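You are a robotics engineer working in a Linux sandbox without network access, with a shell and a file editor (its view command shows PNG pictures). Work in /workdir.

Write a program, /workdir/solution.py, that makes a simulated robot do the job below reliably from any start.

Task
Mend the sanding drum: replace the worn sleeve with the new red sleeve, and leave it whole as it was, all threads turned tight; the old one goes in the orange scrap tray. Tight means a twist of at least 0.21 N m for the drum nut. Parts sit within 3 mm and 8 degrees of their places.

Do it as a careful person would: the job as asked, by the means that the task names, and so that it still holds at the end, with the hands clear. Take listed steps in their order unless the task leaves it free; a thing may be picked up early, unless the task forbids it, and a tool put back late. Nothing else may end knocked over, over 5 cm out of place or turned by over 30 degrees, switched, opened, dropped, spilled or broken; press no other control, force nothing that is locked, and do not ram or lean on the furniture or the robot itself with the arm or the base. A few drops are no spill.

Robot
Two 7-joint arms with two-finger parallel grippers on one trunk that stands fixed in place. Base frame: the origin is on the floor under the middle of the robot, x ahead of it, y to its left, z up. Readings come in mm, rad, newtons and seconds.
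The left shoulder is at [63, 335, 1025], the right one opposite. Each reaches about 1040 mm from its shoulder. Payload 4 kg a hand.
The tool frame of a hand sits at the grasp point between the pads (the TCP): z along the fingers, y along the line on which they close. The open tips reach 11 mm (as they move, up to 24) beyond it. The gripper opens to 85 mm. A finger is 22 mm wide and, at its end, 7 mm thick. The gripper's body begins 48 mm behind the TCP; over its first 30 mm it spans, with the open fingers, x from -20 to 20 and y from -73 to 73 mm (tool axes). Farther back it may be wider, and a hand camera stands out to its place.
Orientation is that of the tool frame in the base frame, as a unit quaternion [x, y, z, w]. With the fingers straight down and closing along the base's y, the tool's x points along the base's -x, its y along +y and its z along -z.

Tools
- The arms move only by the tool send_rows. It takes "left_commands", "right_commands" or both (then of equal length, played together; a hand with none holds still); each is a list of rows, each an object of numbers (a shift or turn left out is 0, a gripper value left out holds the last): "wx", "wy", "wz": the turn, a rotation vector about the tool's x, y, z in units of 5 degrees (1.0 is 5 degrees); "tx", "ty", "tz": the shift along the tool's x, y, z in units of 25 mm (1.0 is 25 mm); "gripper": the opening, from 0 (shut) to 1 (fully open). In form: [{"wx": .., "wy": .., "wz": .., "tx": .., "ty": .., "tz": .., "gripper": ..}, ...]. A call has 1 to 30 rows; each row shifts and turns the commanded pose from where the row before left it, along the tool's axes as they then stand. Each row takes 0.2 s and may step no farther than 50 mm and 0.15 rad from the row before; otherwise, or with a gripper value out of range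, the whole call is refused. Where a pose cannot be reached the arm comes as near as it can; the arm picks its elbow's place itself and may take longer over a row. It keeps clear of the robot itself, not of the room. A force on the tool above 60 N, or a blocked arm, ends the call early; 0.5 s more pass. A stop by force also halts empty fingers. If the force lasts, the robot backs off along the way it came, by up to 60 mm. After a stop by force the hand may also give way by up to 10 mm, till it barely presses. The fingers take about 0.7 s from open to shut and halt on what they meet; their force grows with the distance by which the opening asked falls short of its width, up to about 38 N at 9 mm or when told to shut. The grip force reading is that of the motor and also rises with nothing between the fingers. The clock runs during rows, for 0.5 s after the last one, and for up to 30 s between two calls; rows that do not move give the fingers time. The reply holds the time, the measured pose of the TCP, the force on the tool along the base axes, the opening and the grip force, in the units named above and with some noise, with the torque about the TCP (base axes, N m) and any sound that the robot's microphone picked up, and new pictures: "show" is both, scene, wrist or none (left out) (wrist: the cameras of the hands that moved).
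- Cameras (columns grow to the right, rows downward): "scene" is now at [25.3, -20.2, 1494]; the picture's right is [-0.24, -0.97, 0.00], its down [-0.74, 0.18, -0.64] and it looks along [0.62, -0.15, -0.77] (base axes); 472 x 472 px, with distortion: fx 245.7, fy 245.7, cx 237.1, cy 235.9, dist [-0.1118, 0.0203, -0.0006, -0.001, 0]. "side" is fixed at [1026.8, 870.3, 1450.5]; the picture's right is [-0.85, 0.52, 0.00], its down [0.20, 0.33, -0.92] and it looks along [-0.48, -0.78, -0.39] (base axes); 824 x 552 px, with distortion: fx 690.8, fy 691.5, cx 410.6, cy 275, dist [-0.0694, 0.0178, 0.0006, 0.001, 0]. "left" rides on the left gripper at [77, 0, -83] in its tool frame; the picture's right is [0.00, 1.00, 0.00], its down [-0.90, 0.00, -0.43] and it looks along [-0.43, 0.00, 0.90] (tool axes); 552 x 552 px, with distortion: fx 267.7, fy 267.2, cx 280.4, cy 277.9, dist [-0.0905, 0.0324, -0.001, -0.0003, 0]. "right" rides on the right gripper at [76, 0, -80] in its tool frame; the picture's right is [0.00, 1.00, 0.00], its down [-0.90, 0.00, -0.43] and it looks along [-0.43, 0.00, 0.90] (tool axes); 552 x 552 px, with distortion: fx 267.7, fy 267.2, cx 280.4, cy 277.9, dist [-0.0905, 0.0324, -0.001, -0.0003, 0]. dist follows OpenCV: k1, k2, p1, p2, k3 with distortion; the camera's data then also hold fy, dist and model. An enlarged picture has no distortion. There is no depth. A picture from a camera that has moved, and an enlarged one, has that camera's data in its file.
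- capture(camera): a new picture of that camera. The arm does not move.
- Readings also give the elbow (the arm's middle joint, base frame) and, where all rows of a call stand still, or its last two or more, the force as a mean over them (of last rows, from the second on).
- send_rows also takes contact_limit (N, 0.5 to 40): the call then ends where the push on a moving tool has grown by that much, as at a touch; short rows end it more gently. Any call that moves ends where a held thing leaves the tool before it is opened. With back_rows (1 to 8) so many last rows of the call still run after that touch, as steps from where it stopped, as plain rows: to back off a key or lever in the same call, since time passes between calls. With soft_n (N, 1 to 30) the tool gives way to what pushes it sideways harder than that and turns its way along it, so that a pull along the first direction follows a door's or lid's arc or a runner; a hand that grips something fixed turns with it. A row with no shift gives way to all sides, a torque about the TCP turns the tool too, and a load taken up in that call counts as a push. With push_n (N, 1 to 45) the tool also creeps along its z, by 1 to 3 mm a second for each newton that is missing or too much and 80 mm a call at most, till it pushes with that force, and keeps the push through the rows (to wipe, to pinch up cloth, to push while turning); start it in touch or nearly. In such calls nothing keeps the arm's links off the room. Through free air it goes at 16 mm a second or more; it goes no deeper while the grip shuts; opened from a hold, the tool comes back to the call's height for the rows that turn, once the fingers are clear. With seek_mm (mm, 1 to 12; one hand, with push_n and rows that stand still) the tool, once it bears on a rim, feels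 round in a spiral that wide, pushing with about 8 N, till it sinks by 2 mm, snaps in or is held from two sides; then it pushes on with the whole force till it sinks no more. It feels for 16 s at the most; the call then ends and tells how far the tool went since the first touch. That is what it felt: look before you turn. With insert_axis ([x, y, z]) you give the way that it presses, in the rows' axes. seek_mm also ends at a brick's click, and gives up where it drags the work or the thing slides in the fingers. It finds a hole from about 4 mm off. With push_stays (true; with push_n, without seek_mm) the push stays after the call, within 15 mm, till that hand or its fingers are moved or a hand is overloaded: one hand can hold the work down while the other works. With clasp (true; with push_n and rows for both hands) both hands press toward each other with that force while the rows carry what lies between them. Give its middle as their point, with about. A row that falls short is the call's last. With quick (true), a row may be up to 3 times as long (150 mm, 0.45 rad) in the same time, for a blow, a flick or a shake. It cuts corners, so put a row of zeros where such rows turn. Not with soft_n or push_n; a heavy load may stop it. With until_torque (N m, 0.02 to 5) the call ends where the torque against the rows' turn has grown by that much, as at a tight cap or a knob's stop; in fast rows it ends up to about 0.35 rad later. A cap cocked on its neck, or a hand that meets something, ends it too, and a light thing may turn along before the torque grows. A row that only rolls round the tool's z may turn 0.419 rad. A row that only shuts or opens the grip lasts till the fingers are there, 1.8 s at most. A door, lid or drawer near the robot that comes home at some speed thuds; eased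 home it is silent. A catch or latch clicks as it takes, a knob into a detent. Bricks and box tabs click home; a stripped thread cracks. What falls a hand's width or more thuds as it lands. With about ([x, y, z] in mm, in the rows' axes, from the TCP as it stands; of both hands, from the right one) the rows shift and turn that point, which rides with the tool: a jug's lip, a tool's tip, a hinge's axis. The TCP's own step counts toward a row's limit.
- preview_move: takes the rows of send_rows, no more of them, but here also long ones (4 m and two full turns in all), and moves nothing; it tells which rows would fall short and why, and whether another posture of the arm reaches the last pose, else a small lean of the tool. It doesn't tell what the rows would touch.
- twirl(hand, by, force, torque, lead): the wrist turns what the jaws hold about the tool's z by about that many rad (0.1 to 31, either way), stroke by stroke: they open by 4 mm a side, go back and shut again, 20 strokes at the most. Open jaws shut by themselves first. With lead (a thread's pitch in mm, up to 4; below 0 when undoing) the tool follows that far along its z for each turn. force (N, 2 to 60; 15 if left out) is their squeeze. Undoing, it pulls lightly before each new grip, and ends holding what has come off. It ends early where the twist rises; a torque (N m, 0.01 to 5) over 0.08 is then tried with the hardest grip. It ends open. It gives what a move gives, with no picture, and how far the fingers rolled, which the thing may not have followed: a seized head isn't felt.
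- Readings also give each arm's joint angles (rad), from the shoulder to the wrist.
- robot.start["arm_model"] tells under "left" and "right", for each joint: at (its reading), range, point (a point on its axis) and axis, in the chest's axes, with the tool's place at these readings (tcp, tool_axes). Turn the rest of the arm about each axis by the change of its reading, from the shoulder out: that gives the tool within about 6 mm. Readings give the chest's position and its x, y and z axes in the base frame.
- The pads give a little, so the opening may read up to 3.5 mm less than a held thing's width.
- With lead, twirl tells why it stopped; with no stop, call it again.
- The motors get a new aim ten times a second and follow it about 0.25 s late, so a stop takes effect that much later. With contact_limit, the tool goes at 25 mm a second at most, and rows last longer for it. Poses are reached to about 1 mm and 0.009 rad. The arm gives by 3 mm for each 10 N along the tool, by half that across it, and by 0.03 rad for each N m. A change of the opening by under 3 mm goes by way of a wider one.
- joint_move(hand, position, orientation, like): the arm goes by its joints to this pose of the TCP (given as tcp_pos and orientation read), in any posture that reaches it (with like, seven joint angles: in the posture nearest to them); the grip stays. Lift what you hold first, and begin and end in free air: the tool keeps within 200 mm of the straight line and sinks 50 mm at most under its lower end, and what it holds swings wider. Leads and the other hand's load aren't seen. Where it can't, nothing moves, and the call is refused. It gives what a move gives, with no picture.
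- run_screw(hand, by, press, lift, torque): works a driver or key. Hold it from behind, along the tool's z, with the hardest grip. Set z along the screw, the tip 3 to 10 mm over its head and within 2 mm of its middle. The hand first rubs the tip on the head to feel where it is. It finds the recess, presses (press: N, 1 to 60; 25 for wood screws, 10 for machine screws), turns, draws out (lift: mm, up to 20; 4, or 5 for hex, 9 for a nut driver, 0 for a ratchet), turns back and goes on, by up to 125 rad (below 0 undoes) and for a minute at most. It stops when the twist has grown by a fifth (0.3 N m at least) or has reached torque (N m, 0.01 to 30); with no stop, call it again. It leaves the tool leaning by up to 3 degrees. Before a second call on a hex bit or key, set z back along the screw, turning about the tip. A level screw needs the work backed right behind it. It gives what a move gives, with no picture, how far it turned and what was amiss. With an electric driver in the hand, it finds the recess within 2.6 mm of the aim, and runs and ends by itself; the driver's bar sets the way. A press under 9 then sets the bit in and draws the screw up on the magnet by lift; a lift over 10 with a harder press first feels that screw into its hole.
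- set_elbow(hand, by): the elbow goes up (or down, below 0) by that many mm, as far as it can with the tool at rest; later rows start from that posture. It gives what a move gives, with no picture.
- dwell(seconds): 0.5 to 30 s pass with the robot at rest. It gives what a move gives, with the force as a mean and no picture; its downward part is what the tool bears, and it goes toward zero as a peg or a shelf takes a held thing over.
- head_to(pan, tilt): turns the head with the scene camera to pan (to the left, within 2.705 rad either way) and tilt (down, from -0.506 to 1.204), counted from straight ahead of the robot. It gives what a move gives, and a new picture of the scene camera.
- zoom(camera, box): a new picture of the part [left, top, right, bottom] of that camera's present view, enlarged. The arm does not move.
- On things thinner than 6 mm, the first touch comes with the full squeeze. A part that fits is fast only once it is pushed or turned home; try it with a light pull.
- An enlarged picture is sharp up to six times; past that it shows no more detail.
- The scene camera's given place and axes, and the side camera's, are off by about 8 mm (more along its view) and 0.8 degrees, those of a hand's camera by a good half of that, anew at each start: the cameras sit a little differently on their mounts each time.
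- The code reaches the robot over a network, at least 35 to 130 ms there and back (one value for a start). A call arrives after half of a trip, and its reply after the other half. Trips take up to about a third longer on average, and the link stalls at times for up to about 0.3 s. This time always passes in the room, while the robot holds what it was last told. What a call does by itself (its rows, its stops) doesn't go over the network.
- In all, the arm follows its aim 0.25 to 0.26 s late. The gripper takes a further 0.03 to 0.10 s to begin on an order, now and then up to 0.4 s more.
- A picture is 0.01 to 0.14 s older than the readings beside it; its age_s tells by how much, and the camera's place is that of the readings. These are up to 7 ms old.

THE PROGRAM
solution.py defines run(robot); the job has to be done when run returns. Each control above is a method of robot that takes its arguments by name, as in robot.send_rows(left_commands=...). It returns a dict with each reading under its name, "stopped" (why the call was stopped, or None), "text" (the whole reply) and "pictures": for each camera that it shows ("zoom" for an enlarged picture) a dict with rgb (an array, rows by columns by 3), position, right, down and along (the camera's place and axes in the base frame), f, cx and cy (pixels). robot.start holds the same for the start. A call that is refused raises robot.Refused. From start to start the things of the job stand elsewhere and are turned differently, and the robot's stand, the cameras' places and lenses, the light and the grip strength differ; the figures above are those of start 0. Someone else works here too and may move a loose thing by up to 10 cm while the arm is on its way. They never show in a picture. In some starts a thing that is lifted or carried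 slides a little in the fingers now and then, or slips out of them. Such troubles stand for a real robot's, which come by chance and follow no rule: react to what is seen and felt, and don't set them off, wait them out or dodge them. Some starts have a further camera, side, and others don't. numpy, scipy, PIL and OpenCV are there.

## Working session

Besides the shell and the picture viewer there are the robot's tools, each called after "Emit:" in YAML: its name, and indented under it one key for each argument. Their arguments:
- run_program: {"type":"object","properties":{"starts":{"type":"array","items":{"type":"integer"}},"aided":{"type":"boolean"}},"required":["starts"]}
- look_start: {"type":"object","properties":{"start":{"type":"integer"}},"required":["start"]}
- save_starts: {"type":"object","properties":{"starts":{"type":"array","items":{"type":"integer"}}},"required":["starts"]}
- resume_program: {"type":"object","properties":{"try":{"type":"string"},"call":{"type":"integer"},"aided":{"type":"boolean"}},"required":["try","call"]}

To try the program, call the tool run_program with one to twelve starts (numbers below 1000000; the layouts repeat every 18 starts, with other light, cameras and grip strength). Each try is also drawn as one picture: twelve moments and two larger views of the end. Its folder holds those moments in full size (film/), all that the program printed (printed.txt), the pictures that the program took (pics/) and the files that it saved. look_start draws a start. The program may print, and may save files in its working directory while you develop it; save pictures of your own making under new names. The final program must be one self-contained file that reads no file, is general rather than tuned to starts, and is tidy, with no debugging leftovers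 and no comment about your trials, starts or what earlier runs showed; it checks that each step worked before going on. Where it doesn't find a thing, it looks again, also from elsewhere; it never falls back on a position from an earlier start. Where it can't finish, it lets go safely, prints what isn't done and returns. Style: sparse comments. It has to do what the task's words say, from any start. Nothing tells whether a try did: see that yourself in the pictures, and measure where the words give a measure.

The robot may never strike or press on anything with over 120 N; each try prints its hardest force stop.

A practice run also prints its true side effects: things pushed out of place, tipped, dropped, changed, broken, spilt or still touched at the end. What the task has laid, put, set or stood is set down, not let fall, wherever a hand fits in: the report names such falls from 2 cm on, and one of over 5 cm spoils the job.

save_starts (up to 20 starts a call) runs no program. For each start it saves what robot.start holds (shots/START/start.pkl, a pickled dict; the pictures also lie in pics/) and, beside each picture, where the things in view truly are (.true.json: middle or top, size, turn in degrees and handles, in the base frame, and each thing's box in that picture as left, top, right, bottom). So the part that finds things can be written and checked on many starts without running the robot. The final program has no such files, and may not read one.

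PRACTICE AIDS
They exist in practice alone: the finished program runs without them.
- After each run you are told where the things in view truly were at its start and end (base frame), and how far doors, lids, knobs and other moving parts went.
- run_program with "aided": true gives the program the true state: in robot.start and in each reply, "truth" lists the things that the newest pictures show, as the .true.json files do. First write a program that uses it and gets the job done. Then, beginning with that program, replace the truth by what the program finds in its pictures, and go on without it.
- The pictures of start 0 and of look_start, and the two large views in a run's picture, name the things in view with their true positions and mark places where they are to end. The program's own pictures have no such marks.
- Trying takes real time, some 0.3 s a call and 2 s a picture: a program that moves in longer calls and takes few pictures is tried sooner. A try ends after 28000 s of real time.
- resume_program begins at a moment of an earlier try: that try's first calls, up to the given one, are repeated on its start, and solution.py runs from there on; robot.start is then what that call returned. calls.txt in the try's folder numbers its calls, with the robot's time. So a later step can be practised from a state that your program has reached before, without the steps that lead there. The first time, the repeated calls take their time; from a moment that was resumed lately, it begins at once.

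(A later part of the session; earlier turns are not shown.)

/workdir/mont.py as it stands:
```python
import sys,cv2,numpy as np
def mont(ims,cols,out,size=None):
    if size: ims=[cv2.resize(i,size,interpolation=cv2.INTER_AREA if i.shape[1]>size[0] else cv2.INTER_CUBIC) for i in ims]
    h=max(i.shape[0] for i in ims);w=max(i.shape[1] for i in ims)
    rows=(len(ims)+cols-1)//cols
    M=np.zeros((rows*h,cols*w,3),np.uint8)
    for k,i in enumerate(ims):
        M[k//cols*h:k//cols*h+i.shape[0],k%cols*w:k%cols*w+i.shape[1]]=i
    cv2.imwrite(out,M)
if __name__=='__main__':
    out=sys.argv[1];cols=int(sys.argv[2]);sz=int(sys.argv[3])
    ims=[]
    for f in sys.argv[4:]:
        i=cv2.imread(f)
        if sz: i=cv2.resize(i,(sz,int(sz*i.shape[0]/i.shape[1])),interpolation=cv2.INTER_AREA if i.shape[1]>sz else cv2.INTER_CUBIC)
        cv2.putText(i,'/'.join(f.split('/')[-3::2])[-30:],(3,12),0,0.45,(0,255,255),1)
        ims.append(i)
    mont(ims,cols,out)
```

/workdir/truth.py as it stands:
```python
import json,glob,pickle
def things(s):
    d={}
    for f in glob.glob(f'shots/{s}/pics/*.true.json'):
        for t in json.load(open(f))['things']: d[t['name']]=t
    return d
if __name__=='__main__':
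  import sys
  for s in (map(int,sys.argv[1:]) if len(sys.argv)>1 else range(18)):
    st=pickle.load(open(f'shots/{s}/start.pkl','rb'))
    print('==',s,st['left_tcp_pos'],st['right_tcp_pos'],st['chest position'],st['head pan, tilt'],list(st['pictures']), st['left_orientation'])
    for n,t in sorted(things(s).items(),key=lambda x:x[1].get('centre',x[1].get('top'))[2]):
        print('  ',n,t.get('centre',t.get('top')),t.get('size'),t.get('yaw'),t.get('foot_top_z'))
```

```bash
cd /workdir && ls runs/009_start0 | head -30; ls runs/009_start0/film; python truth.py 0 4 7 8; grep -n ">>" runs/009_start0/log.txt | cut -c1-170 | head -130
```

```text
calls.txt
f0004.jpg
f0004.pkl
f0008.jpg
f0008.pkl
f0010.jpg
f0010.pkl
f0012.jpg
f0012.pkl
f0015.jpg
f0015.pkl
f0017.jpg
f0017.pkl
f0019.jpg
f0019.pkl
f0022.jpg
f0022.pkl
f0024.jpg
f0024.pkl
f0026.jpg
f0026.pkl
f0036.jpg
f0036.pkl
f0037.jpg
f0037.pkl
f0039.jpg
f0039.pkl
f0090.jpg
f0090.pkl
f0096.jpg
00_0s.png
01_40s.png
02_98s.png
03_140s.png
04_201s.png
05_308s.png
06_423s.png
07_650s.png
08_760s.png
09_892s.png
10_1097s.png
11_1280s.png
== 0 [355.6, 122.1, 1180.1] [407.9, -212.2, 1166.3] [0.0, 0.1, 1024.9] [-0.243, 0.873] ['scene', 'right', 'left', 'side'] [0.0, 1.0, 0.0, 0.0]
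   scrap [679.0, -106.0, 814.0] [104.0, 104.0] 135.0 None
   drum repair board [562.0, -32.0, 819.0] [400.0, 210.0, 41.0] 135.0 [799.0, 840.0]
   new red sleeve [426.0, 37.0, 823.0] [51.0, 51.0, 26.0] -143.0 [810.0, 836.0]
   worn sleeve [583.0, -11.0, 862.0] [51.0, 51.0, 26.0] 135.0 [849.0, 875.0]
   drum arbor [583.0, -11.0, 870.0] [54.0, 54.0, 119.0] 135.0 [810.0, 929.0]
   blue parting ring [583.0, -11.0, 879.0] [54.0, 54.0, 8.0] 135.0 [875.0, 883.0]
   yellow sleeve [583.0, -11.0, 896.0] [51.0, 51.0, 26.0] 135.0 [883.0, 909.0]
   pressure plate [583.0, -11.0, 913.0] [52.0, 52.0, 8.0] 135.0 [909.0, 917.0]
   drum nut [583.0, -11.0, 924.0] [30.0, 30.0, 14.0] 135.0 [917.0, 931.0]
== 4 [357.1, 118.5, 1145.0] [426.5, -171.8, 1154.2] [-0.2, 0.1, 1024.8] [-0.237, 1.005] ['scene', 'right', 'left', 'side'] [0.0, 1.0, 0.0, 0.0]
   scrap [750.0, -106.0, 814.0] [104.0, 104.0] 135.0 None
   drum repair board [633.0, -32.0, 819.0] [400.0, 210.0, 41.0] 135.0 [799.0, 840.0]
   new red sleeve [554.0, 69.0, 823.0] [51.0, 51.0, 26.0] 164.0 [810.0, 836.0]
   worn sleeve [654.0, -11.0, 862.0] [51.0, 51.0, 26.0] 135.0 [849.0, 875.0]
   drum arbor [654.0, -11.0, 870.0] [54.0, 54.0, 119.0] 135.0 [810.0, 929.0]
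   blue parting ring [654.0, -11.0, 879.0] [54.0, 54.0, 8.0] 135.0 [875.0, 883.0]
   yellow sleeve [654.0, -11.0, 896.0] [51.0, 51.0, 26.0] 135.0 [883.0, 909.0]
   pressure plate [654.0, -11.0, 913.0] [52.0, 52.0, 8.0] 135.0 [909.0, 917.0]
   drum nut [654.0, -11.0, 924.0] [30.0, 30.0, 14.0] 135.0 [917.0, 931.0]
== 7 [346.9, 145.5, 1169.6] [433.7, -152.3, 1134.0] [-0.0, 0.0, 1024.8] [0.12, 1.077] ['scene', 'right', 'left', 'side'] [0.0, 1.0, 0.0, 0.0]
   scrap [455.0, -105.0, 814.0] [104.0, 104.0] 90.0 None
   prop hilt [653.0, -66.0, 818.0] [38.0, 35.0, 268.0] 93.0 [799.0, 837.0]
   drum repair board [425.0, 30.0, 819.0] [400.0, 210.0, 41.0] 90.0 [799.0, 840.0]
   new red sleeve [468.0, 125.0, 823.0] [51.0, 51.0, 26.0] -15.0 [810.0, 836.0]
   orange scrap tray [455.0, -105.0, 824.0] [110.0, 110.0, 28.0] 90.0 [810.0, 838.0]
   hilt button [651.0, -15.0, 839.0] None None None
   worn sleeve [455.0, 30.0, 862.0] [51.0, 51.0, 26.0] 90.0 [849.0, 875.0]
   drum arbor [455.0, 30.0, 870.0] [54.0, 54.0, 119.0] 90.0 [810.0, 929.0]
   blue parting ring [455.0, 30.0, 879.0] [54.0, 54.0, 8.0] 90.0 [875.0, 883.0]
   yellow sleeve [455.0, 30.0, 896.0] [51.0, 51.0, 26.0] 90.0 [883.0, 909.0]
   pressure plate [455.0, 30.0, 913.0] [52.0, 52.0, 8.0] 90.0 [909.0, 917.0]
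   drum nut [455.0, 30.0, 924.0] [30.0, 30.0, 14.0] 90.0 [917.0, 931.0]
== 8 [395.9, 234.2, 1174.3] [446.8, -108.5, 1083.5] [0.1, 0.1, 1024.8] [0.192, 0.918] ['scene', 'right', 'left', 'side'] [0.0, 1.0, 0.0, 0.0]
   scrap [573.0, 0.0, 814.0] [104.0, 104.0] 135.0 None
   drum repair board [456.0, 74.0, 819.0] [400.0, 210.0, 41.0] 135.0 [799.0, 840.0]
   new red sleeve [439.0, 21.0, 823.0] [51.0, 51.0, 26.0] -18.0 [810.0, 836.0]
   orange scrap tray [573.0, 0.0, 824.0] [110.0, 110.0, 28.0] 135.0 [810.0, 838.0]
   wooden mallet [658.0, 460.0, 829.0] [307.0, 115.0, 61.0] -139.0 [799.0, 860.0]
   hilt button [648.0, 202.0, 839.0] None None None
   worn sleeve [477.0, 95.0, 862.0] [51.0, 51.0, 26.0] 135.0 [849.0, 875.0]
   drum arbor [477.0, 95.0, 870.0] [54.0, 54.0, 119.0] 135.0 [810.0, 929.0]
   blue parting ring [477.0, 95.0, 879.0] [54.0, 54.0, 8.0] 135.0 [875.0, 883.0]
   yellow sleeve [477.0, 95.0, 896.0] [51.0, 51.0, 26.0] 135.0 [883.0, 909.0]
   pressure plate [477.0, 95.0, 913.0] [52.0, 52.0, 8.0] 135.0 [909.0, 917.0]
   drum nut [477.0, 95.0, 924.0] [30.0, 30.0, 14.0] 135.0 [917.0, 931.0]
29:[28 53s] >> calibrated [583.58 -10.54 931.15] [0.14 0.09 0.13 0.04 0.02 0.09 0.16 0.21 0.08] [  2.77   4.65 -14.25   0.    -0.01  -0.  ] [-0.62 -0.1   0.03]
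35:[33 63s] >> tray ([ 675.58 -102.54  838.15], 0.785)
39:[36 65s] >> sight red sleeve [426.8   38.57 825.15] 0.648 -0.805 False
41:[37 65s] >> sight red sleeve [426.95  37.33 836.15] 0.944 0.621 True
44:[39 68s] >> arbor rough [583.33 -10.58 929.35] 0.914
45:[39 68s] >> arbor [583.33 -10.58 929.35] 0.914
51:[44 79s] >> grip drum nut [0.27 0.18 0.34] 29.8 [-0.1  1.   0.4]
53:[45 84s] >> stroke None [ 0.17 -0.02  1.24] [-0.1 -0.3  1. ] [ 0.01 -0.07  0.  ]
57:[48 92s] >> regrip [-0.23  0.08  0.9 ] [0.1 0.  0.8]
59:[49 98s] >> stroke None [-0.43  0.28  1.9 ] [-1.4 -1.   1.1] [-0.02  0.05 -0.02]
63:[52 106s] >> regrip [0.37 0.48 0.07] [-0.3  0.1 -0.3]
65:[53 111s] >> stroke None [0.27 0.28 1.47] [-0.9  0.8 -3.4] [-0.02  0.01  0.01]
69:[56 119s] >> regrip [-0.03  0.58  0.43] [ 0.7 -0.2 -0.6]
71:[57 125s] >> stroke None [0.17 0.38 1.83] [ 0.2  0.7 -2.3] [0.01 0.01 0.  ]
76:[61 133s] >> regrip [ 0.67 -0.72 -0.8 ] [-0.1  0.3  0. ]
78:[62 139s] >> stroke None [ 0.57 -0.72  0.4 ] [-1.3  0.3 -1.1] [ 0.06  0.04 -0.03]
80:[63 140s] >> pull 0.100 -3.400
85:[67 149s] >> regrip [ 0.17 -0.12 -0.94] [-0.6 -0.4  0.5]
87:[68 154s] >> stroke None [ 0.67 -0.42  0.56] [-0.7  0.7 -0.9] [-0.02  0.07 -0.03]
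89:[69 156s] >> pull 0.100 -3.800
95:[74 165s] >> regrip [0.07 0.28 1.13] [ 0.1 -0.5  1.1]
97:[75 171s] >> stroke None [-0.23  0.18  1.83] [1.6 0.5 3.5] [-0.06 -0.01 -0.06]
99:[76 172s] >> pull 0.700 -0.500
105:[81 182s] >> regrip [-0.63  0.18 -0.41] [ 1.3 -1.1  0.8]
107:[82 187s] >> stroke None [ 0.67 -0.62 -0.11] [-0.2 -0.1 -1.5] [-0.01 -0.01  0.02]
109:[83 189s] >> pull 3.200 -0.700
115:[88 193s] >> spot drum nut 50.845 [529.33  79.42 810.15] -0.524
118:[90 195s] >> in hand [-0.01 -0.03 -0.14] [-0.3  -0.77  0.01] 0.989
122:[93 201s] >> set down drum nut [0.22 0.38 1.39]
126:[96 203s] >> sight drum nut [530.56  79.12 824.15] 0.938 2.233 True
130:[99 206s] >> arbor rough [583.21 -10.66 929.35] 0.913
131:[99 206s] >> arbor [583.67 -10.82 929.35] 0.896
137:[104 212s] >> grip pressure plate [-0.87  1.02  0.33] 51.2 [ 0.1  1.1 -0.4]
142:[108 216s] >> spot pressure plate 58.449 [497.67 -40.82 810.15] 0.262
145:[110 218s] >> in hand [ 1.87 -0.01 -1.21] [-0.12  0.54  0.  ] 0.965
149:[113 223s] >> set down pressure plate [0.54 0.66 1.71]
153:[116 226s] >> sight pressure plate [499.42 -40.11 818.15] 0.815 1.316 True
157:[119 229s] >> arbor rough [583.06 -10.45 929.35] 0.821
158:[119 229s] >> arbor [583.56 -10.7  929.35] 0.866
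164:[124 235s] >> grip yellow sleeve [ 0.64  0.3  -0.16] 49.9 [0.4 0.  0. ]
169:[128 240s] >> spot yellow sleeve 54.122 [ 561.56 -112.7   810.15] 0.524
172:[130 241s] >> in hand [ 1.08 -0.02  0.21] [0.51 0.35 0.  ] 0.916
176:[133 247s] >> set down yellow sleeve [-0.32 -0.    0.2 ]
180:[136 249s] >> sight yellow sleeve [ 560.6  -112.9   836.15] 0.979 0.778 True
184:[139 254s] >> arbor rough [582.96 -10.53 929.35] 0.806
185:[139 254s] >> arbor [583.83 -10.87 929.35] 0.910
190:[143 259s] >> grip parting ring [ 0.27 -0.23 -0.38] 52.8 [ 0.5 -0.2 -0.1]
195:[147 264s] >> spot parting ring 41.083 [489.83 119.13 810.15] -0.262
198:[149 266s] >> in hand [ 0.43 -0.1   1.17] [ 0.98 -0.28  0.01] 0.952
202:[152 272s] >> set down parting ring [ 0.44  0.49 -0.87]
206:[155 275s] >> sight parting ring [489.69 119.36 818.15] 0.889 0.260 True
210:[158 278s] >> arbor rough [583.27 -10.37 929.35] 0.852
211:[158 278s] >> arbor [583.91 -10.76 929.35] 0.910
217:[163 285s] >> grip worn sleeve [-0.51  0.16  0.74] 49.8 [-0.4  0.4 -0.4]
222:[167 292s] >> tray None
225:[169 296s] >> tray None
228:[171 300s] >> tray ([ 681.58 -104.54  838.15], 0.785)
231:[173 302s] >> in hand [ 0.8  -0.02  0.47] [0.82 0.35 0.01] 0.976
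235:[176 308s] >> set down worn sleeve [-1.17 -0.95  0.1 ]
239:[179 310s] >> sight worn sleeve [ 680.7  -106.25  840.15] 0.948 0.043 True
243:[182 314s] >> sight red sleeve [427.22  37.27 836.15] 0.986 0.167 True
246:[184 316s] >> sight red sleeve [426.78  37.53 836.15] 0.952 0.094 True
251:[188 321s] >> grip red sleeve [ 0.22 -0.73  0.04] 50.6 [ 0.  -0.1  0.4]
253:[189 321s] >> reference [-0.91 -0.01 10.41] [-0.73  0.    9.65] [  0.53   0.29 -57.29] 0.954
259:[194 332s] >> arbor rough [583.71 -10.74 929.35] 0.995
260:[194 332s] >> arbor [583.65 -10.64 929.35] 0.995
262:[195 332s] >> in hand [ 0.33 -0.04 -0.86] [ 0.03  0.13 -0.  ] 0.852
266:[198 337s] >> over [1.18 0.17 2.7 ]
270:[201 344s] >> seated red sleeve [-0.32 -0.23 -0.3 ] [-0.2  0.   0.2]
275:[205 348s] >> sight parting ring [489.56 119.17 818.15] 0.916 1.136 True
278:[207 350s] >> sight parting ring [489.39 119.36 818.15] 0.948 0.825 True
283:[211 355s] >> grip parting ring [ 0.61  0.94 -0.08] 52.9 [ 0.   0.6 -1.2]
285:[212 355s] >> reference [-0.64 -0.19 14.9 ] [ 0.35 -0.   13.15] [  1.78  -1.1  -57.25] 0.911
290:[216 360s] >> arbor rough [583.64 -10.71 929.35] 0.936
291:[216 360s] >> arbor [583.69 -10.63 929.35] 0.995
293:[217 360s] >> in hand [ 0.82  0.21 -1.35] [-1.09  1.28  0.02] 0.739
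297:[220 365s] >> over [0.   0.99 1.85]
301:[223 370s] >> seated parting ring [ 0.1  -0.21 -1.55] [-0.3  0.1 -0.6]
306:[227 375s] >> sight yellow sleeve [ 560.78 -113.16  836.15] 0.965 0.474 True
309:[229 377s] >> sight yellow sleeve [ 560.3  -113.01  836.15] 0.974 0.539 True
314:[233 382s] >> grip yellow sleeve [ 0.7  -0.49  0.84] 50.1 [-0.3  0.3  2.4]
316:[234 382s] >> reference [-0.12 -0.02 11.57] [ 0.37  0.   10.45] [  0.17   0.39 -57.29] 0.824
321:[238 388s] >> arbor rough [583.51 -10.77 929.35] 0.961
322:[238 388s] >> arbor [583.52 -10.63 929.35] 0.994
324:[239 388s] >> in hand [-0.79 -0.04 -1.49] [-0.45 -0.12  0.  ] 0.816
328:[242 392s] >> over [ 1.42 -0.01  1.89]
332:[245 397s] >> seated yellow sleeve [-0.58 -0.01 -1.81] [ 1.  -0.1 -0.2]
337:[249 402s] >> sight pressure plate [499.24 -40.17 818.15] 0.927 0.685 True
340:[251 404s] >> sight pressure plate [498.91 -39.99 818.15] 0.897 1.037 True
345:[255 408s] >> grip pressure plate [-0.11 -0.61  1.03] 51.6 [ 0.6 -0.3  0.2]
347:[256 408s] >> reference [ 0.54 -0.07 14.03] [-0.23  0.   14.95] [  0.1   0.1 -57.3] 0.902
352:[260 413s] >> arbor rough [582.73 -10.56 929.35] 0.857
353:[260 413s] >> arbor [583.66 -10.64 929.35] 0.994
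355:[261 413s] >> in hand [ 0.06  0.04 -0.17] [-0.31 -0.07  0.  ] 0.977
359:[264 418s] >> over [ 0.35 -0.38  3.2 ]
363:[267 423s] >> seated pressure plate [0.45 0.42 0.1 ] [-0.3  0.4 -0.2]
368:[271 426s] >> sight drum nut [530.45  79.13 824.15] 0.995 0.136 True
371:[273 428s] >> sight drum nut [530.42  79.35 824.15] 0.948 2.066 True
376:[277 432s] >> grip drum nut [ 0.28 -0.15 -0.06] 29.7 [-0.3  0.4 -0.6]
378:[278 432s] >> reference [0.87 0.03 9.89] [ 0.35 -0.   12.05] [ -1.1   -0.02 -57.29] 0.992
383:[282 437s] >> arbor rough [584.33  -9.88 929.35] 0.867
384:[282 437s] >> arbor [583.58 -10.55 929.35] 0.991
386:[283 437s] >> in hand [-1.36 -0.04  1.84] [ 1.69 -0.21  0.02] 0.988
390:[286 441s] >> over [-0.73  0.9   3.56]
393:[288 444s] >> seated drum nut [ 0.37 -0.7  -1.94] [1.  1.3 1.3]
397:[291 452s] >> in 0 None -6.068 6.264 [ 0.5 -0.9 -1.5] [0.   0.05 0.  ]
399:[292 453s] >> pull 0.200 -4.600
405:[297 463s] >> regrip [-0.58  0.45  0.07] [ 0.7 -0.1 -0.7]
407:[298 469s] >> in 1 None -4.942 5.129 [-1.2 -3.6  0.4] [-0.06  0.01  0.02]
409:[299 470s] >> pull 0.000 -3.500
414:[303 479s] >> regrip [-0.08  0.95  0.51] [ 1.5 -1.6  1.6]
416:[304 484s] >> in 2 None -4.942 3.993 [-0.5 -2.   1.7] [-0.01  0.   -0.03]
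421:[308 493s] >> regrip [1.12 0.65 0.95] [-1.1  0.2  0.3]
423:[309 499s] >> in 3 None -4.942 2.857 [2.  2.5 0. ] [ 0.13 -0.05  0.07]
428:[313 508s] >> regrip [-0.08  0.95  0.58] [ 0.6 -0.6  1. ]
430:[314 513s] >> in 4 None -4.942 1.721 [1.6 1.5 3.1] [ 0.04 -0.02  0.04]
435:[318 522s] >> regrip [-0.08 -0.35  0.22] [-0.2  0.2  1.1]
437:[319 528s] >> in 5 None -4.942 0.586 [0.4 1.2 1.3] [ 0.08 -0.03  0.  ]
442:[323 536s] >> regrip [ 0.22 -1.15  0.75] [-0.1 -0.5  0.1]
444:[324 537s] >> in 6 None 0.322 0.497 [-0.7 -1.9  0.8] [-0.1   0.07 -0.01]
447:[326 549s] >> in 6 stopped in row 22 (right hand): the torque grew by the amount asked; the commanded pose is now the measured one -2.657 -0.095 [-0.8 -0.2 -0.3] [ 0.
449:[327 550s] >> twist -2.657 -2.657 -0.020 [-0.1  0.3 -0.3]
452:[329 552s] >> twist -2.717 -2.714 0.050 [-0.5 -0.8 -0.7]
455:[331 554s] >> twist -2.777 -2.772 0.050 [-0.3 -0.6 -0.1]
458:[333 556s] >> twist -2.837 -2.836 0.080 [-0.7 -2.1  0.4]
461:[335 558s] >> twist -2.897 -2.897 0.040 [ 0.3 -0.5  0.9]
464:[337 560s] >> twist -2.957 -2.953 0.090 [ 2.7  0.3 -0.7]
467:[339 562s] >> twist -3.017 -3.012 0.080 [ 0.3 -0.6  0. ]
470:[341 564s] >> twist -3.077 -3.074 0.100 [ 0.   0.2 -0.1]
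473:[343 566s] >> twist -3.137 -3.134 0.100 [ 2.2  2.2 -0.3]
```

View /workdir/start0/pics/000_right.png

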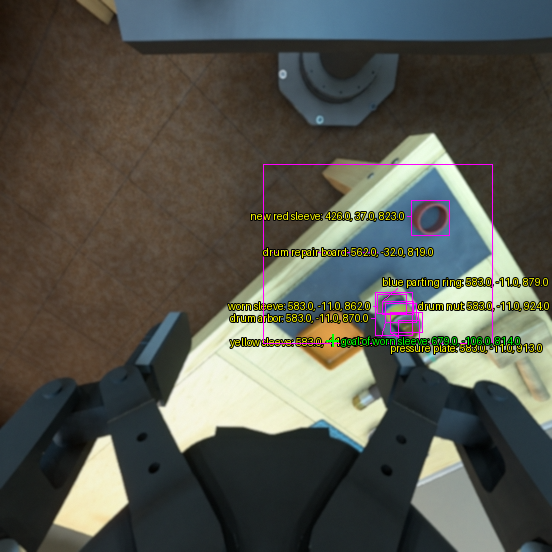

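```bash
cd /workdir && ls runs/009_start4 | grep -v "^[fp][0-9]"; tail -32 runs/009_start4/log.txt | cut -c1-200; echo; tail -30 runs/009_start7/log.txt | cut -c1-200; cat pm.py; cat t3.py; cat lib1.py
```

```text
calls.txt
film
film.png
log.txt
pics
printed.txt
solution.py
[134 265s] send_rows 6r  [654.8, -10.3, 981.1] F[-0.5, 0.7, -0.3] M[-0.01, -0.04, 0.02] w64.7 g0.2 q7 2.264  
[135 265s] zoom 
[135 265s] >> arbor rough [653.43 -10.79 929.16] 0.963
[135 265s] >> arbor [653.83 -10.79 929.16] 0.959
[136 267s] send_rows 4r  [654.6, -10.3, 915.2] F[0.8, -1.3, 0.4] M[-0.02, 0.03, -0.02] w68.0 g0.0 q7 2.197  
[137 268s] send_rows 1r  [654.0, -11.3, 906.9] F[0.5, -0.4, 1.3] M[0.0, 0.03, 0.02] w68.0 g0.1 q7 2.189  
[138 270s] send_rows 3r {'contact_limit': 5} [653.5, -11.0, 896.1] F[-0.5, 0.9, -1.3] M[0.0, -0.04, 0.03] w68.0 g0.0 q7 2.18  
[139 271s] send_rows 1r  [653.4, -11.0, 896.1] F[-0.5, -1.0, 0.4] M[-0.04, 0.01, -0.01] w53.8 g33.8 q7 2.18  
[139 271s] >> grip parting ring [-0.43 -0.21 -0.09] 53.8 [-0.5 -1.   0.4]
[140 274s] send_rows 9r {'contact_limit': 6} [652.9, -10.0, 932.2] F[-0.7, -0.5, 0.0] M[-0.02, -0.02, 0.01] w53.8 g33.8 q7 2.21  
[141 275s] send_rows 2r  [653.8, -11.0, 980.6] F[0.1, 1.0, -0.9] M[-0.01, -0.01, -0.01] w53.8 g33.4 q7 2.278  
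[142 276s] send_rows 4r  [609.8, -12.2, 1060.8] F[-0.5, 0.6, 0.1] M[-0.03, 0.0, 0.0] w53.8 g33.5 q7 2.499  
[143 276s] capture  |blue parting ring [610.0, -12.0, 1044.0] t0 y156.0
[143 276s] >> spot parting ring -inf [591.83 -88.79 809.96] -0.262
[144 280s] send_rows 16r  [609.3, -14.0, 1060.0] F[0.3, -0.3, -0.2] M[0.01, -0.02, -0.01] w53.8 g33.7 q7 0.424  
[145 280s] capture  |blue parting ring [609.0, -14.0, 1043.0] t0 y35.0
[145 280s] >> spot parting ring -inf [567.83 135.21 809.96] -0.262
[146 284s] send_rows 16r  [609.8, -13.6, 1060.8] F[0.9, -0.1, -0.8] M[0.01, 0.01, 0.02] w53.8 g33.2 q7 -1.632  
[147 284s] capture  |blue parting ring [610.0, -13.0, 1044.0] t0 y-85.0
[147 284s] >> spot parting ring -inf [591.83 -80.79 809.96] -0.262
[148 291s] send_rows 30r  [484.7, -10.4, 1059.9] F[-0.7, 1.0, -0.6] M[0.0, -0.02, 0.02] w53.8 g33.7 q7 2.044  
[149 292s] send_rows 1r  [484.5, -10.3, 1060.1] F[0.3, -1.2, 0.0] M[0.0, 0.03, -0.01] w53.8 g33.0 q7 2.04  
[150 292s] capture  |blue parting ring [485.0, -10.0, 1043.0] t0 y155.0
[151 298s] send_rows 24r  [636.0, -56.5, 1055.3] F[-0.3, 1.1, -0.8] M[-0.02, 0.02, -0.03] w53.8 g33.6 q7 -0.489  
[152 298s] capture  |blue parting ring [636.0, -57.0, 1038.0] t0 y-22.0
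[152 298s] >> spot parting ring -inf [615.83  87.21 809.96] -0.262
[153 301s] send_rows 12r  [556.5, 68.7, 1058.0] F[0.9, -0.6, -1.0] M[0.0, 0.0, 0.02] w53.8 g34.4 q7 0.744  
[154 301s] capture  |blue parting ring [556.0, 68.0, 1041.0] t0 y64.0
[154 301s] >> spot parting ring -inf [567.83 135.21 809.96] -0.262
[155 307s] send_rows 24r  [616.2, -141.3, 1062.8] F[0.0, -0.3, 0.4] M[-0.04, 0.0, 0.04] w53.8 g33.6 q7 -1.95  
[156 307s] capture  |blue parting ring [616.0, -141.0, 1046.0] t0 y-114.0
[156 307s] >> spot parting ring -inf [ 687.83 -176.79  809.96] -0.262

[156 266s] send_rows 5r  [455.1, 29.9, 909.0] F[0.2, -0.8, 0.3] M[-0.04, -0.02, 0.01] w65.1 g0.0 q7 1.276  
[157 267s] send_rows 1r  [455.5, 29.5, 900.4] F[-0.2, -0.1, -0.1] M[0.05, 0.0, 0.01] w65.1 g0.0 q7 1.262  
[158 268s] send_rows 4r {'contact_limit': 5} [456.1, 28.5, 883.7] F[0.1, -0.3, 0.5] M[-0.01, 0.03, 0.03] w65.1 g0.0 q7 1.251  
[159 269s] send_rows 1r {'contact_limit': 5} [456.2, 29.6, 884.9] F[0.7, 0.2, 0.4] M[0.0, 0.01, -0.02] w65.1 g0.1 q7 1.251  
[160 271s] send_rows 1r  [456.2, 29.6, 884.9] F[0.4, 0.6, 0.0] M[0.01, -0.02, -0.02] w50.1 g39.4 q7 1.251  
[160 271s] >> grip worn sleeve [ 0.42 -0.18  0.22] 50.1 [0.4 0.6 0. ]
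[161 274s] send_rows 16r {'contact_limit': 6} [457.2, 32.0, 948.0] F[-0.4, -0.3, -0.6] M[0.02, -0.02, -0.01] w50.1 g39.7 q7 1.312  
[162 275s] send_rows 1r  [456.0, 33.5, 983.0] F[0.5, 0.4, 0.0] M[-0.01, 0.04, -0.02] w50.1 g39.2 q7 1.335  
[163 277s] send_rows 6r  [454.4, -102.0, 1062.3] F[0.3, -0.3, 0.0] M[-0.02, 0.02, 0.01] w50.1 g39.1 q7 1.976  
[164 277s] capture  |worn sleeve [454.0, -102.0, 1039.0] t0 y124.0 |drum arbor [455.0, 30.0, 870.0] t0 y93.0
[164 277s] >> tray None
[165 281s] send_rows 16r  [455.4, -102.5, 1062.1] F[-0.6, 0.2, 0.4] M[-0.02, 0.01, 0.0] w50.1 g39.8 q7 0.178  
[166 281s] capture  |worn sleeve [456.0, -102.0, 1039.0] t0 y4.0
[166 281s] >> tray None
[167 285s] send_rows 16r  [455.1, -102.4, 1062.9] F[0.3, 0.4, 0.1] M[0.02, -0.02, 0.01] w50.1 g39.1 q7 -1.723  
[168 285s] capture  |worn sleeve [456.0, -103.0, 1040.0] t0 y-117.0
[168 285s] >> tray None
[169 292s] send_rows 30r  [324.4, -102.3, 1062.3] F[-0.5, 0.4, 0.2] M[-0.05, 0.01, -0.02] w50.1 g38.7 q7 1.775  
[170 293s] send_rows 1r  [324.7, -102.7, 1062.3] F[0.2, 0.3, -0.2] M[-0.01, 0.02, 0.0] w50.1 g39.0 q7 1.775  
[171 293s] capture  |worn sleeve [324.0, -103.0, 1040.0] t0 y124.0
[171 293s] >> tray None
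[172 299s] send_rows 24r  [584.9, -97.6, 1063.0] F[0.0, -0.8, 0.2] M[0.0, 0.01, 0.0] w50.1 g39.2 q7 -0.562  
[173 299s] capture  |worn sleeve [586.0, -97.0, 1040.0] t0 y-54.0 |wood screw [830.0, -217.0, 805.0] t87 y-14.0 |steel dish [830.0, -220.0, 807.0] t0 y90.0
[173 299s] >> tray None
[174 302s] send_rows 12r  [459.0, 27.1, 1061.6] F[-0.1, -0.1, -0.3] M[0.02, 0.0, -0.01] w50.1 g39.7 q7 0.461  
[175 302s] capture  |worn sleeve [459.0, 28.0, 1039.0] t0 y32.0
[175 302s] >> tray None
[176 308s] send_rows 24r  [456.9, -233.0, 1061.3] F[0.4, 0.3, -0.3] M[0.01, 0.02, -0.01] w50.1 g39.4 q7 -1.852  
[177 308s] capture  |worn sleeve [457.0, -234.0, 1038.0] t0 y-145.0 |wood screw [811.0, -218.0, 805.0] t87 y-177.0
[177 308s] >> tray None
import sys,pickle,cv2,glob
from mont import mont
out,cols,sz=sys.argv[1],int(sys.argv[2]),int(sys.argv[3]);ims=[]
for f in sys.argv[4:]:
    i=pickle.load(open(f,'rb'))['pic']['rgb'][...,::-1].copy()
    i=cv2.resize(i,(sz,int(sz*i.shape[0]/i.shape[1])),interpolation=cv2.INTER_AREA)
    cv2.putText(i,f[5:],(3,12),0,0.4,(0,255,255),1);ims.append(i)
mont(ims,cols,out)
import pickle,sys,time,glob
exec(open('src/a_vision.py').read());exec(open('src/b_arm.py').read())
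from truth import things
from mont import mont
np.set_printoptions(precision=1,suppress=True,linewidth=200)
class R: pass
ims=[]
for s,f in ((2,'runs/007_start2/survey.pkl'),(7,'runs/007_start7/survey.pkl'),(4,'runs/007_start4/survey.pkl'),(0,'runs/006_start0/all.pkl'),(0,'runs/006_start0/yellow1.pkl'),(0,'runs/006_start0/nut1.pkl')):
    r=R();r.start=pickle.load(open(f'shots/{s}/start.pkl','rb'));T=things(s)
    arm=Arm(r,'right');eye=Eye(arm);d=pickle.load(open(f,'rb'))
    arm.reply=dict(right_width=d['width'])
    v=eye.view(d['pic'],YELLOW if 'yellow' in f else NUT if 'nut' in f else None)
    img=np.ascontiguousarray(v.rgb[...,::-1]);img[(v.hidden>0)&(np.indices(v.hidden.shape).sum(0)%5==0)]=(255,0,255)
    drum=at(T['drum nut']['centre'],810)
    if '1.pkl' not in f:
        t=time.time();tr=spot_tray(v,drum+UP*28,200);print(s,'tray',tr,T['scrap']['top'],time.time()-t)
        t=time.time();g,b=bare_board(v,drum);print(time.time()-t)
        for p in v.pixel(g[::3,::3][b[::3,::3]>2]): cv2.circle(img,tuple(p.astype(int).tolist()),0,(0,200,0))
        for p in v.pixel(g[::2,::2][b[::2,::2]>34]): cv2.circle(img,tuple(p.astype(int).tolist()),0,(0,0,255))
        t=time.time();c=spot_rims(v,RED.rims,drum+UP*26,250,30);print([(round(a,2),p,looks_like(v,RED,p)) for a,p in c[:4]],T['new red sleeve']['centre'],time.time()-t)
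    ims.append(img)
mont(ims,3,'v/a.png')
print(arm.shoulder,arm.span,arm.length,arm.wrist_sign)
import numpy as np, pickle, cv2, time
from scipy.spatial.transform import Rotation as Rot
np.set_printoptions(precision=2,suppress=True,linewidth=200)
def down(yaw):
    return Rot.from_euler('z',yaw).as_matrix()@np.diag([-1.,1,-1])
class Arm:
    def __init__(s,robot,hand):
        s.r=robot;s.h=hand;s.last=robot.start;s.cp=s.pos();s.cR=s.rot()
    def pos(s): return np.array(s.last[s.h+'_tcp_pos'],float)
    def rot(s): return Rot.from_quat(s.last[s.h+'_orientation']).as_matrix()
    def call(s,name,tag='',**k):
        l=getattr(s.r,name)(**k);h=s.h
        if h+'_tcp_pos' in l:
            s.last=l
            print(name,tag,'t',l['time_s'],l[h+'_tcp_pos'],'err',s.pos()-s.cp,Rot.from_matrix(s.rot()@s.cR.T).as_rotvec(degrees=True),'F',l[h+'_ft_force'],'M',l[h+'_moment'],'w',l[h+'_width'],l[h+'_grip_force'],'q7',l[h+'_joint angles'][6],l['stopped'] or '')
        return l
    def rows(s,rows,tag='',**k):
        for r in rows:
            s.cp=s.cp+s.cR@np.array([r.get('t'+a,0) for a in 'xyz'])*25
            s.cR=s.cR@Rot.from_rotvec(np.radians([5*r.get('w'+a,0) for a in 'xyz'])).as_matrix()
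        l=s.call('send_rows',tag,**{s.h+'_commands':rows},**k)
        if l['stopped']: s.cp=s.pos()
        return l
    def plan(s,p,R=None,step=40,turn=0.145,grip=None):
        p0,R0=s.cp,s.cR
        if R is None:R=R0
        rv=Rot.from_matrix(R0.T@R).as_rotvec();d=np.array(p)-p0
        n=int(max(1,np.ceil(np.linalg.norm(d)/step),np.ceil(np.linalg.norm(rv)/turn)))
        out=[]
        for i in range(n):
            Ri=R0@Rot.from_rotvec(rv*i/n).as_matrix()
            t=Ri.T@d/n/25;w=np.degrees(rv/n)/5
            r=dict(tx=t[0],ty=t[1],tz=t[2],wx=w[0],wy=w[1],wz=w[2])
            if grip is not None:r['gripper']=grip
            out.append({a:float(b) for a,b in r.items()})
        return out
    def go(s,p,R=None,step=40,grip=None,tag='',**k):
        rows=s.plan(p,R,step,grip=grip)
        for i in range(0,len(rows),30): l=s.rows(rows[i:i+30],tag,**k)
        return l
    def roll(s,ang):
        n=int(np.ceil(abs(ang)/0.41));return s.rows([dict(wz=float(np.degrees(ang/n)/5))]*n,'roll')
    def grip(s,g,**k): return s.rows([dict(gripper=g)],**k)
    def snap(s,tag,box=None,cam=None):
        cam=cam or s.h
        l=s.call('zoom',camera=cam,box=[int(b) for b in box]) if box is not None else s.call('capture',camera=cam)
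        p=l['pictures']['zoom' if box is not None else cam]
        pickle.dump(dict(pic=p,pos=s.pos(),rot=s.rot(),cp=s.cp,cR=s.cR,width=s.last[s.h+'_width'],truth=l.get('truth')),open(f'{tag}.pkl','wb'))
        if cam==s.h: print('   snap',tag,s.rot().T@(p['position']-s.pos()))
        return p
    def look(s,tag,P,half):
        c=s.rot().T@(np.array(P)-s.pos())-[77,0,-82]
        x=c[1];y=c@[-.902,0,-.431];z=c@[-.431,0,.902]
        u=280+268*x/z;v=278+268*y/z;h=max(46,268*half/z)
        return s.snap(tag,[u-h,v-h,u+h,v+h])
def truth(l): return {x['name']:x for x in l['truth']}
```

```bash
cd /workdir && cat > pv.py <<'EOF'
import sys,pickle,cv2,numpy as np
from mont import mont
def load(f):
    d=pickle.load(open(f,'rb'));p=d['pic'];p['rgb']=cv2.imdecode(p['png'],1);return d
if __name__=='__main__':
    out,cols,sz=sys.argv[1],int(sys.argv[2]),int(sys.argv[3]);ims=[]
    for f in sys.argv[4:]:
        i=load(f)['pic']['rgb'][...,::-1].copy()
        i=cv2.resize(i,(sz,int(sz*i.shape[0]/i.shape[1])),interpolation=cv2.INTER_AREA)
        cv2.putText(i,f[5:],(3,12),0,0.4,(0,255,255),1);ims.append(i)
    mont(ims,cols,out)
EOF
python pv.py v/a.png 3 500 runs/009_start4/p014{3,5,7}.pkl runs/009_start4/p0150.pkl runs/009_start7/p0164.pkl runs/009_start7/p0175.pkl
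```

```text
(no output)
```

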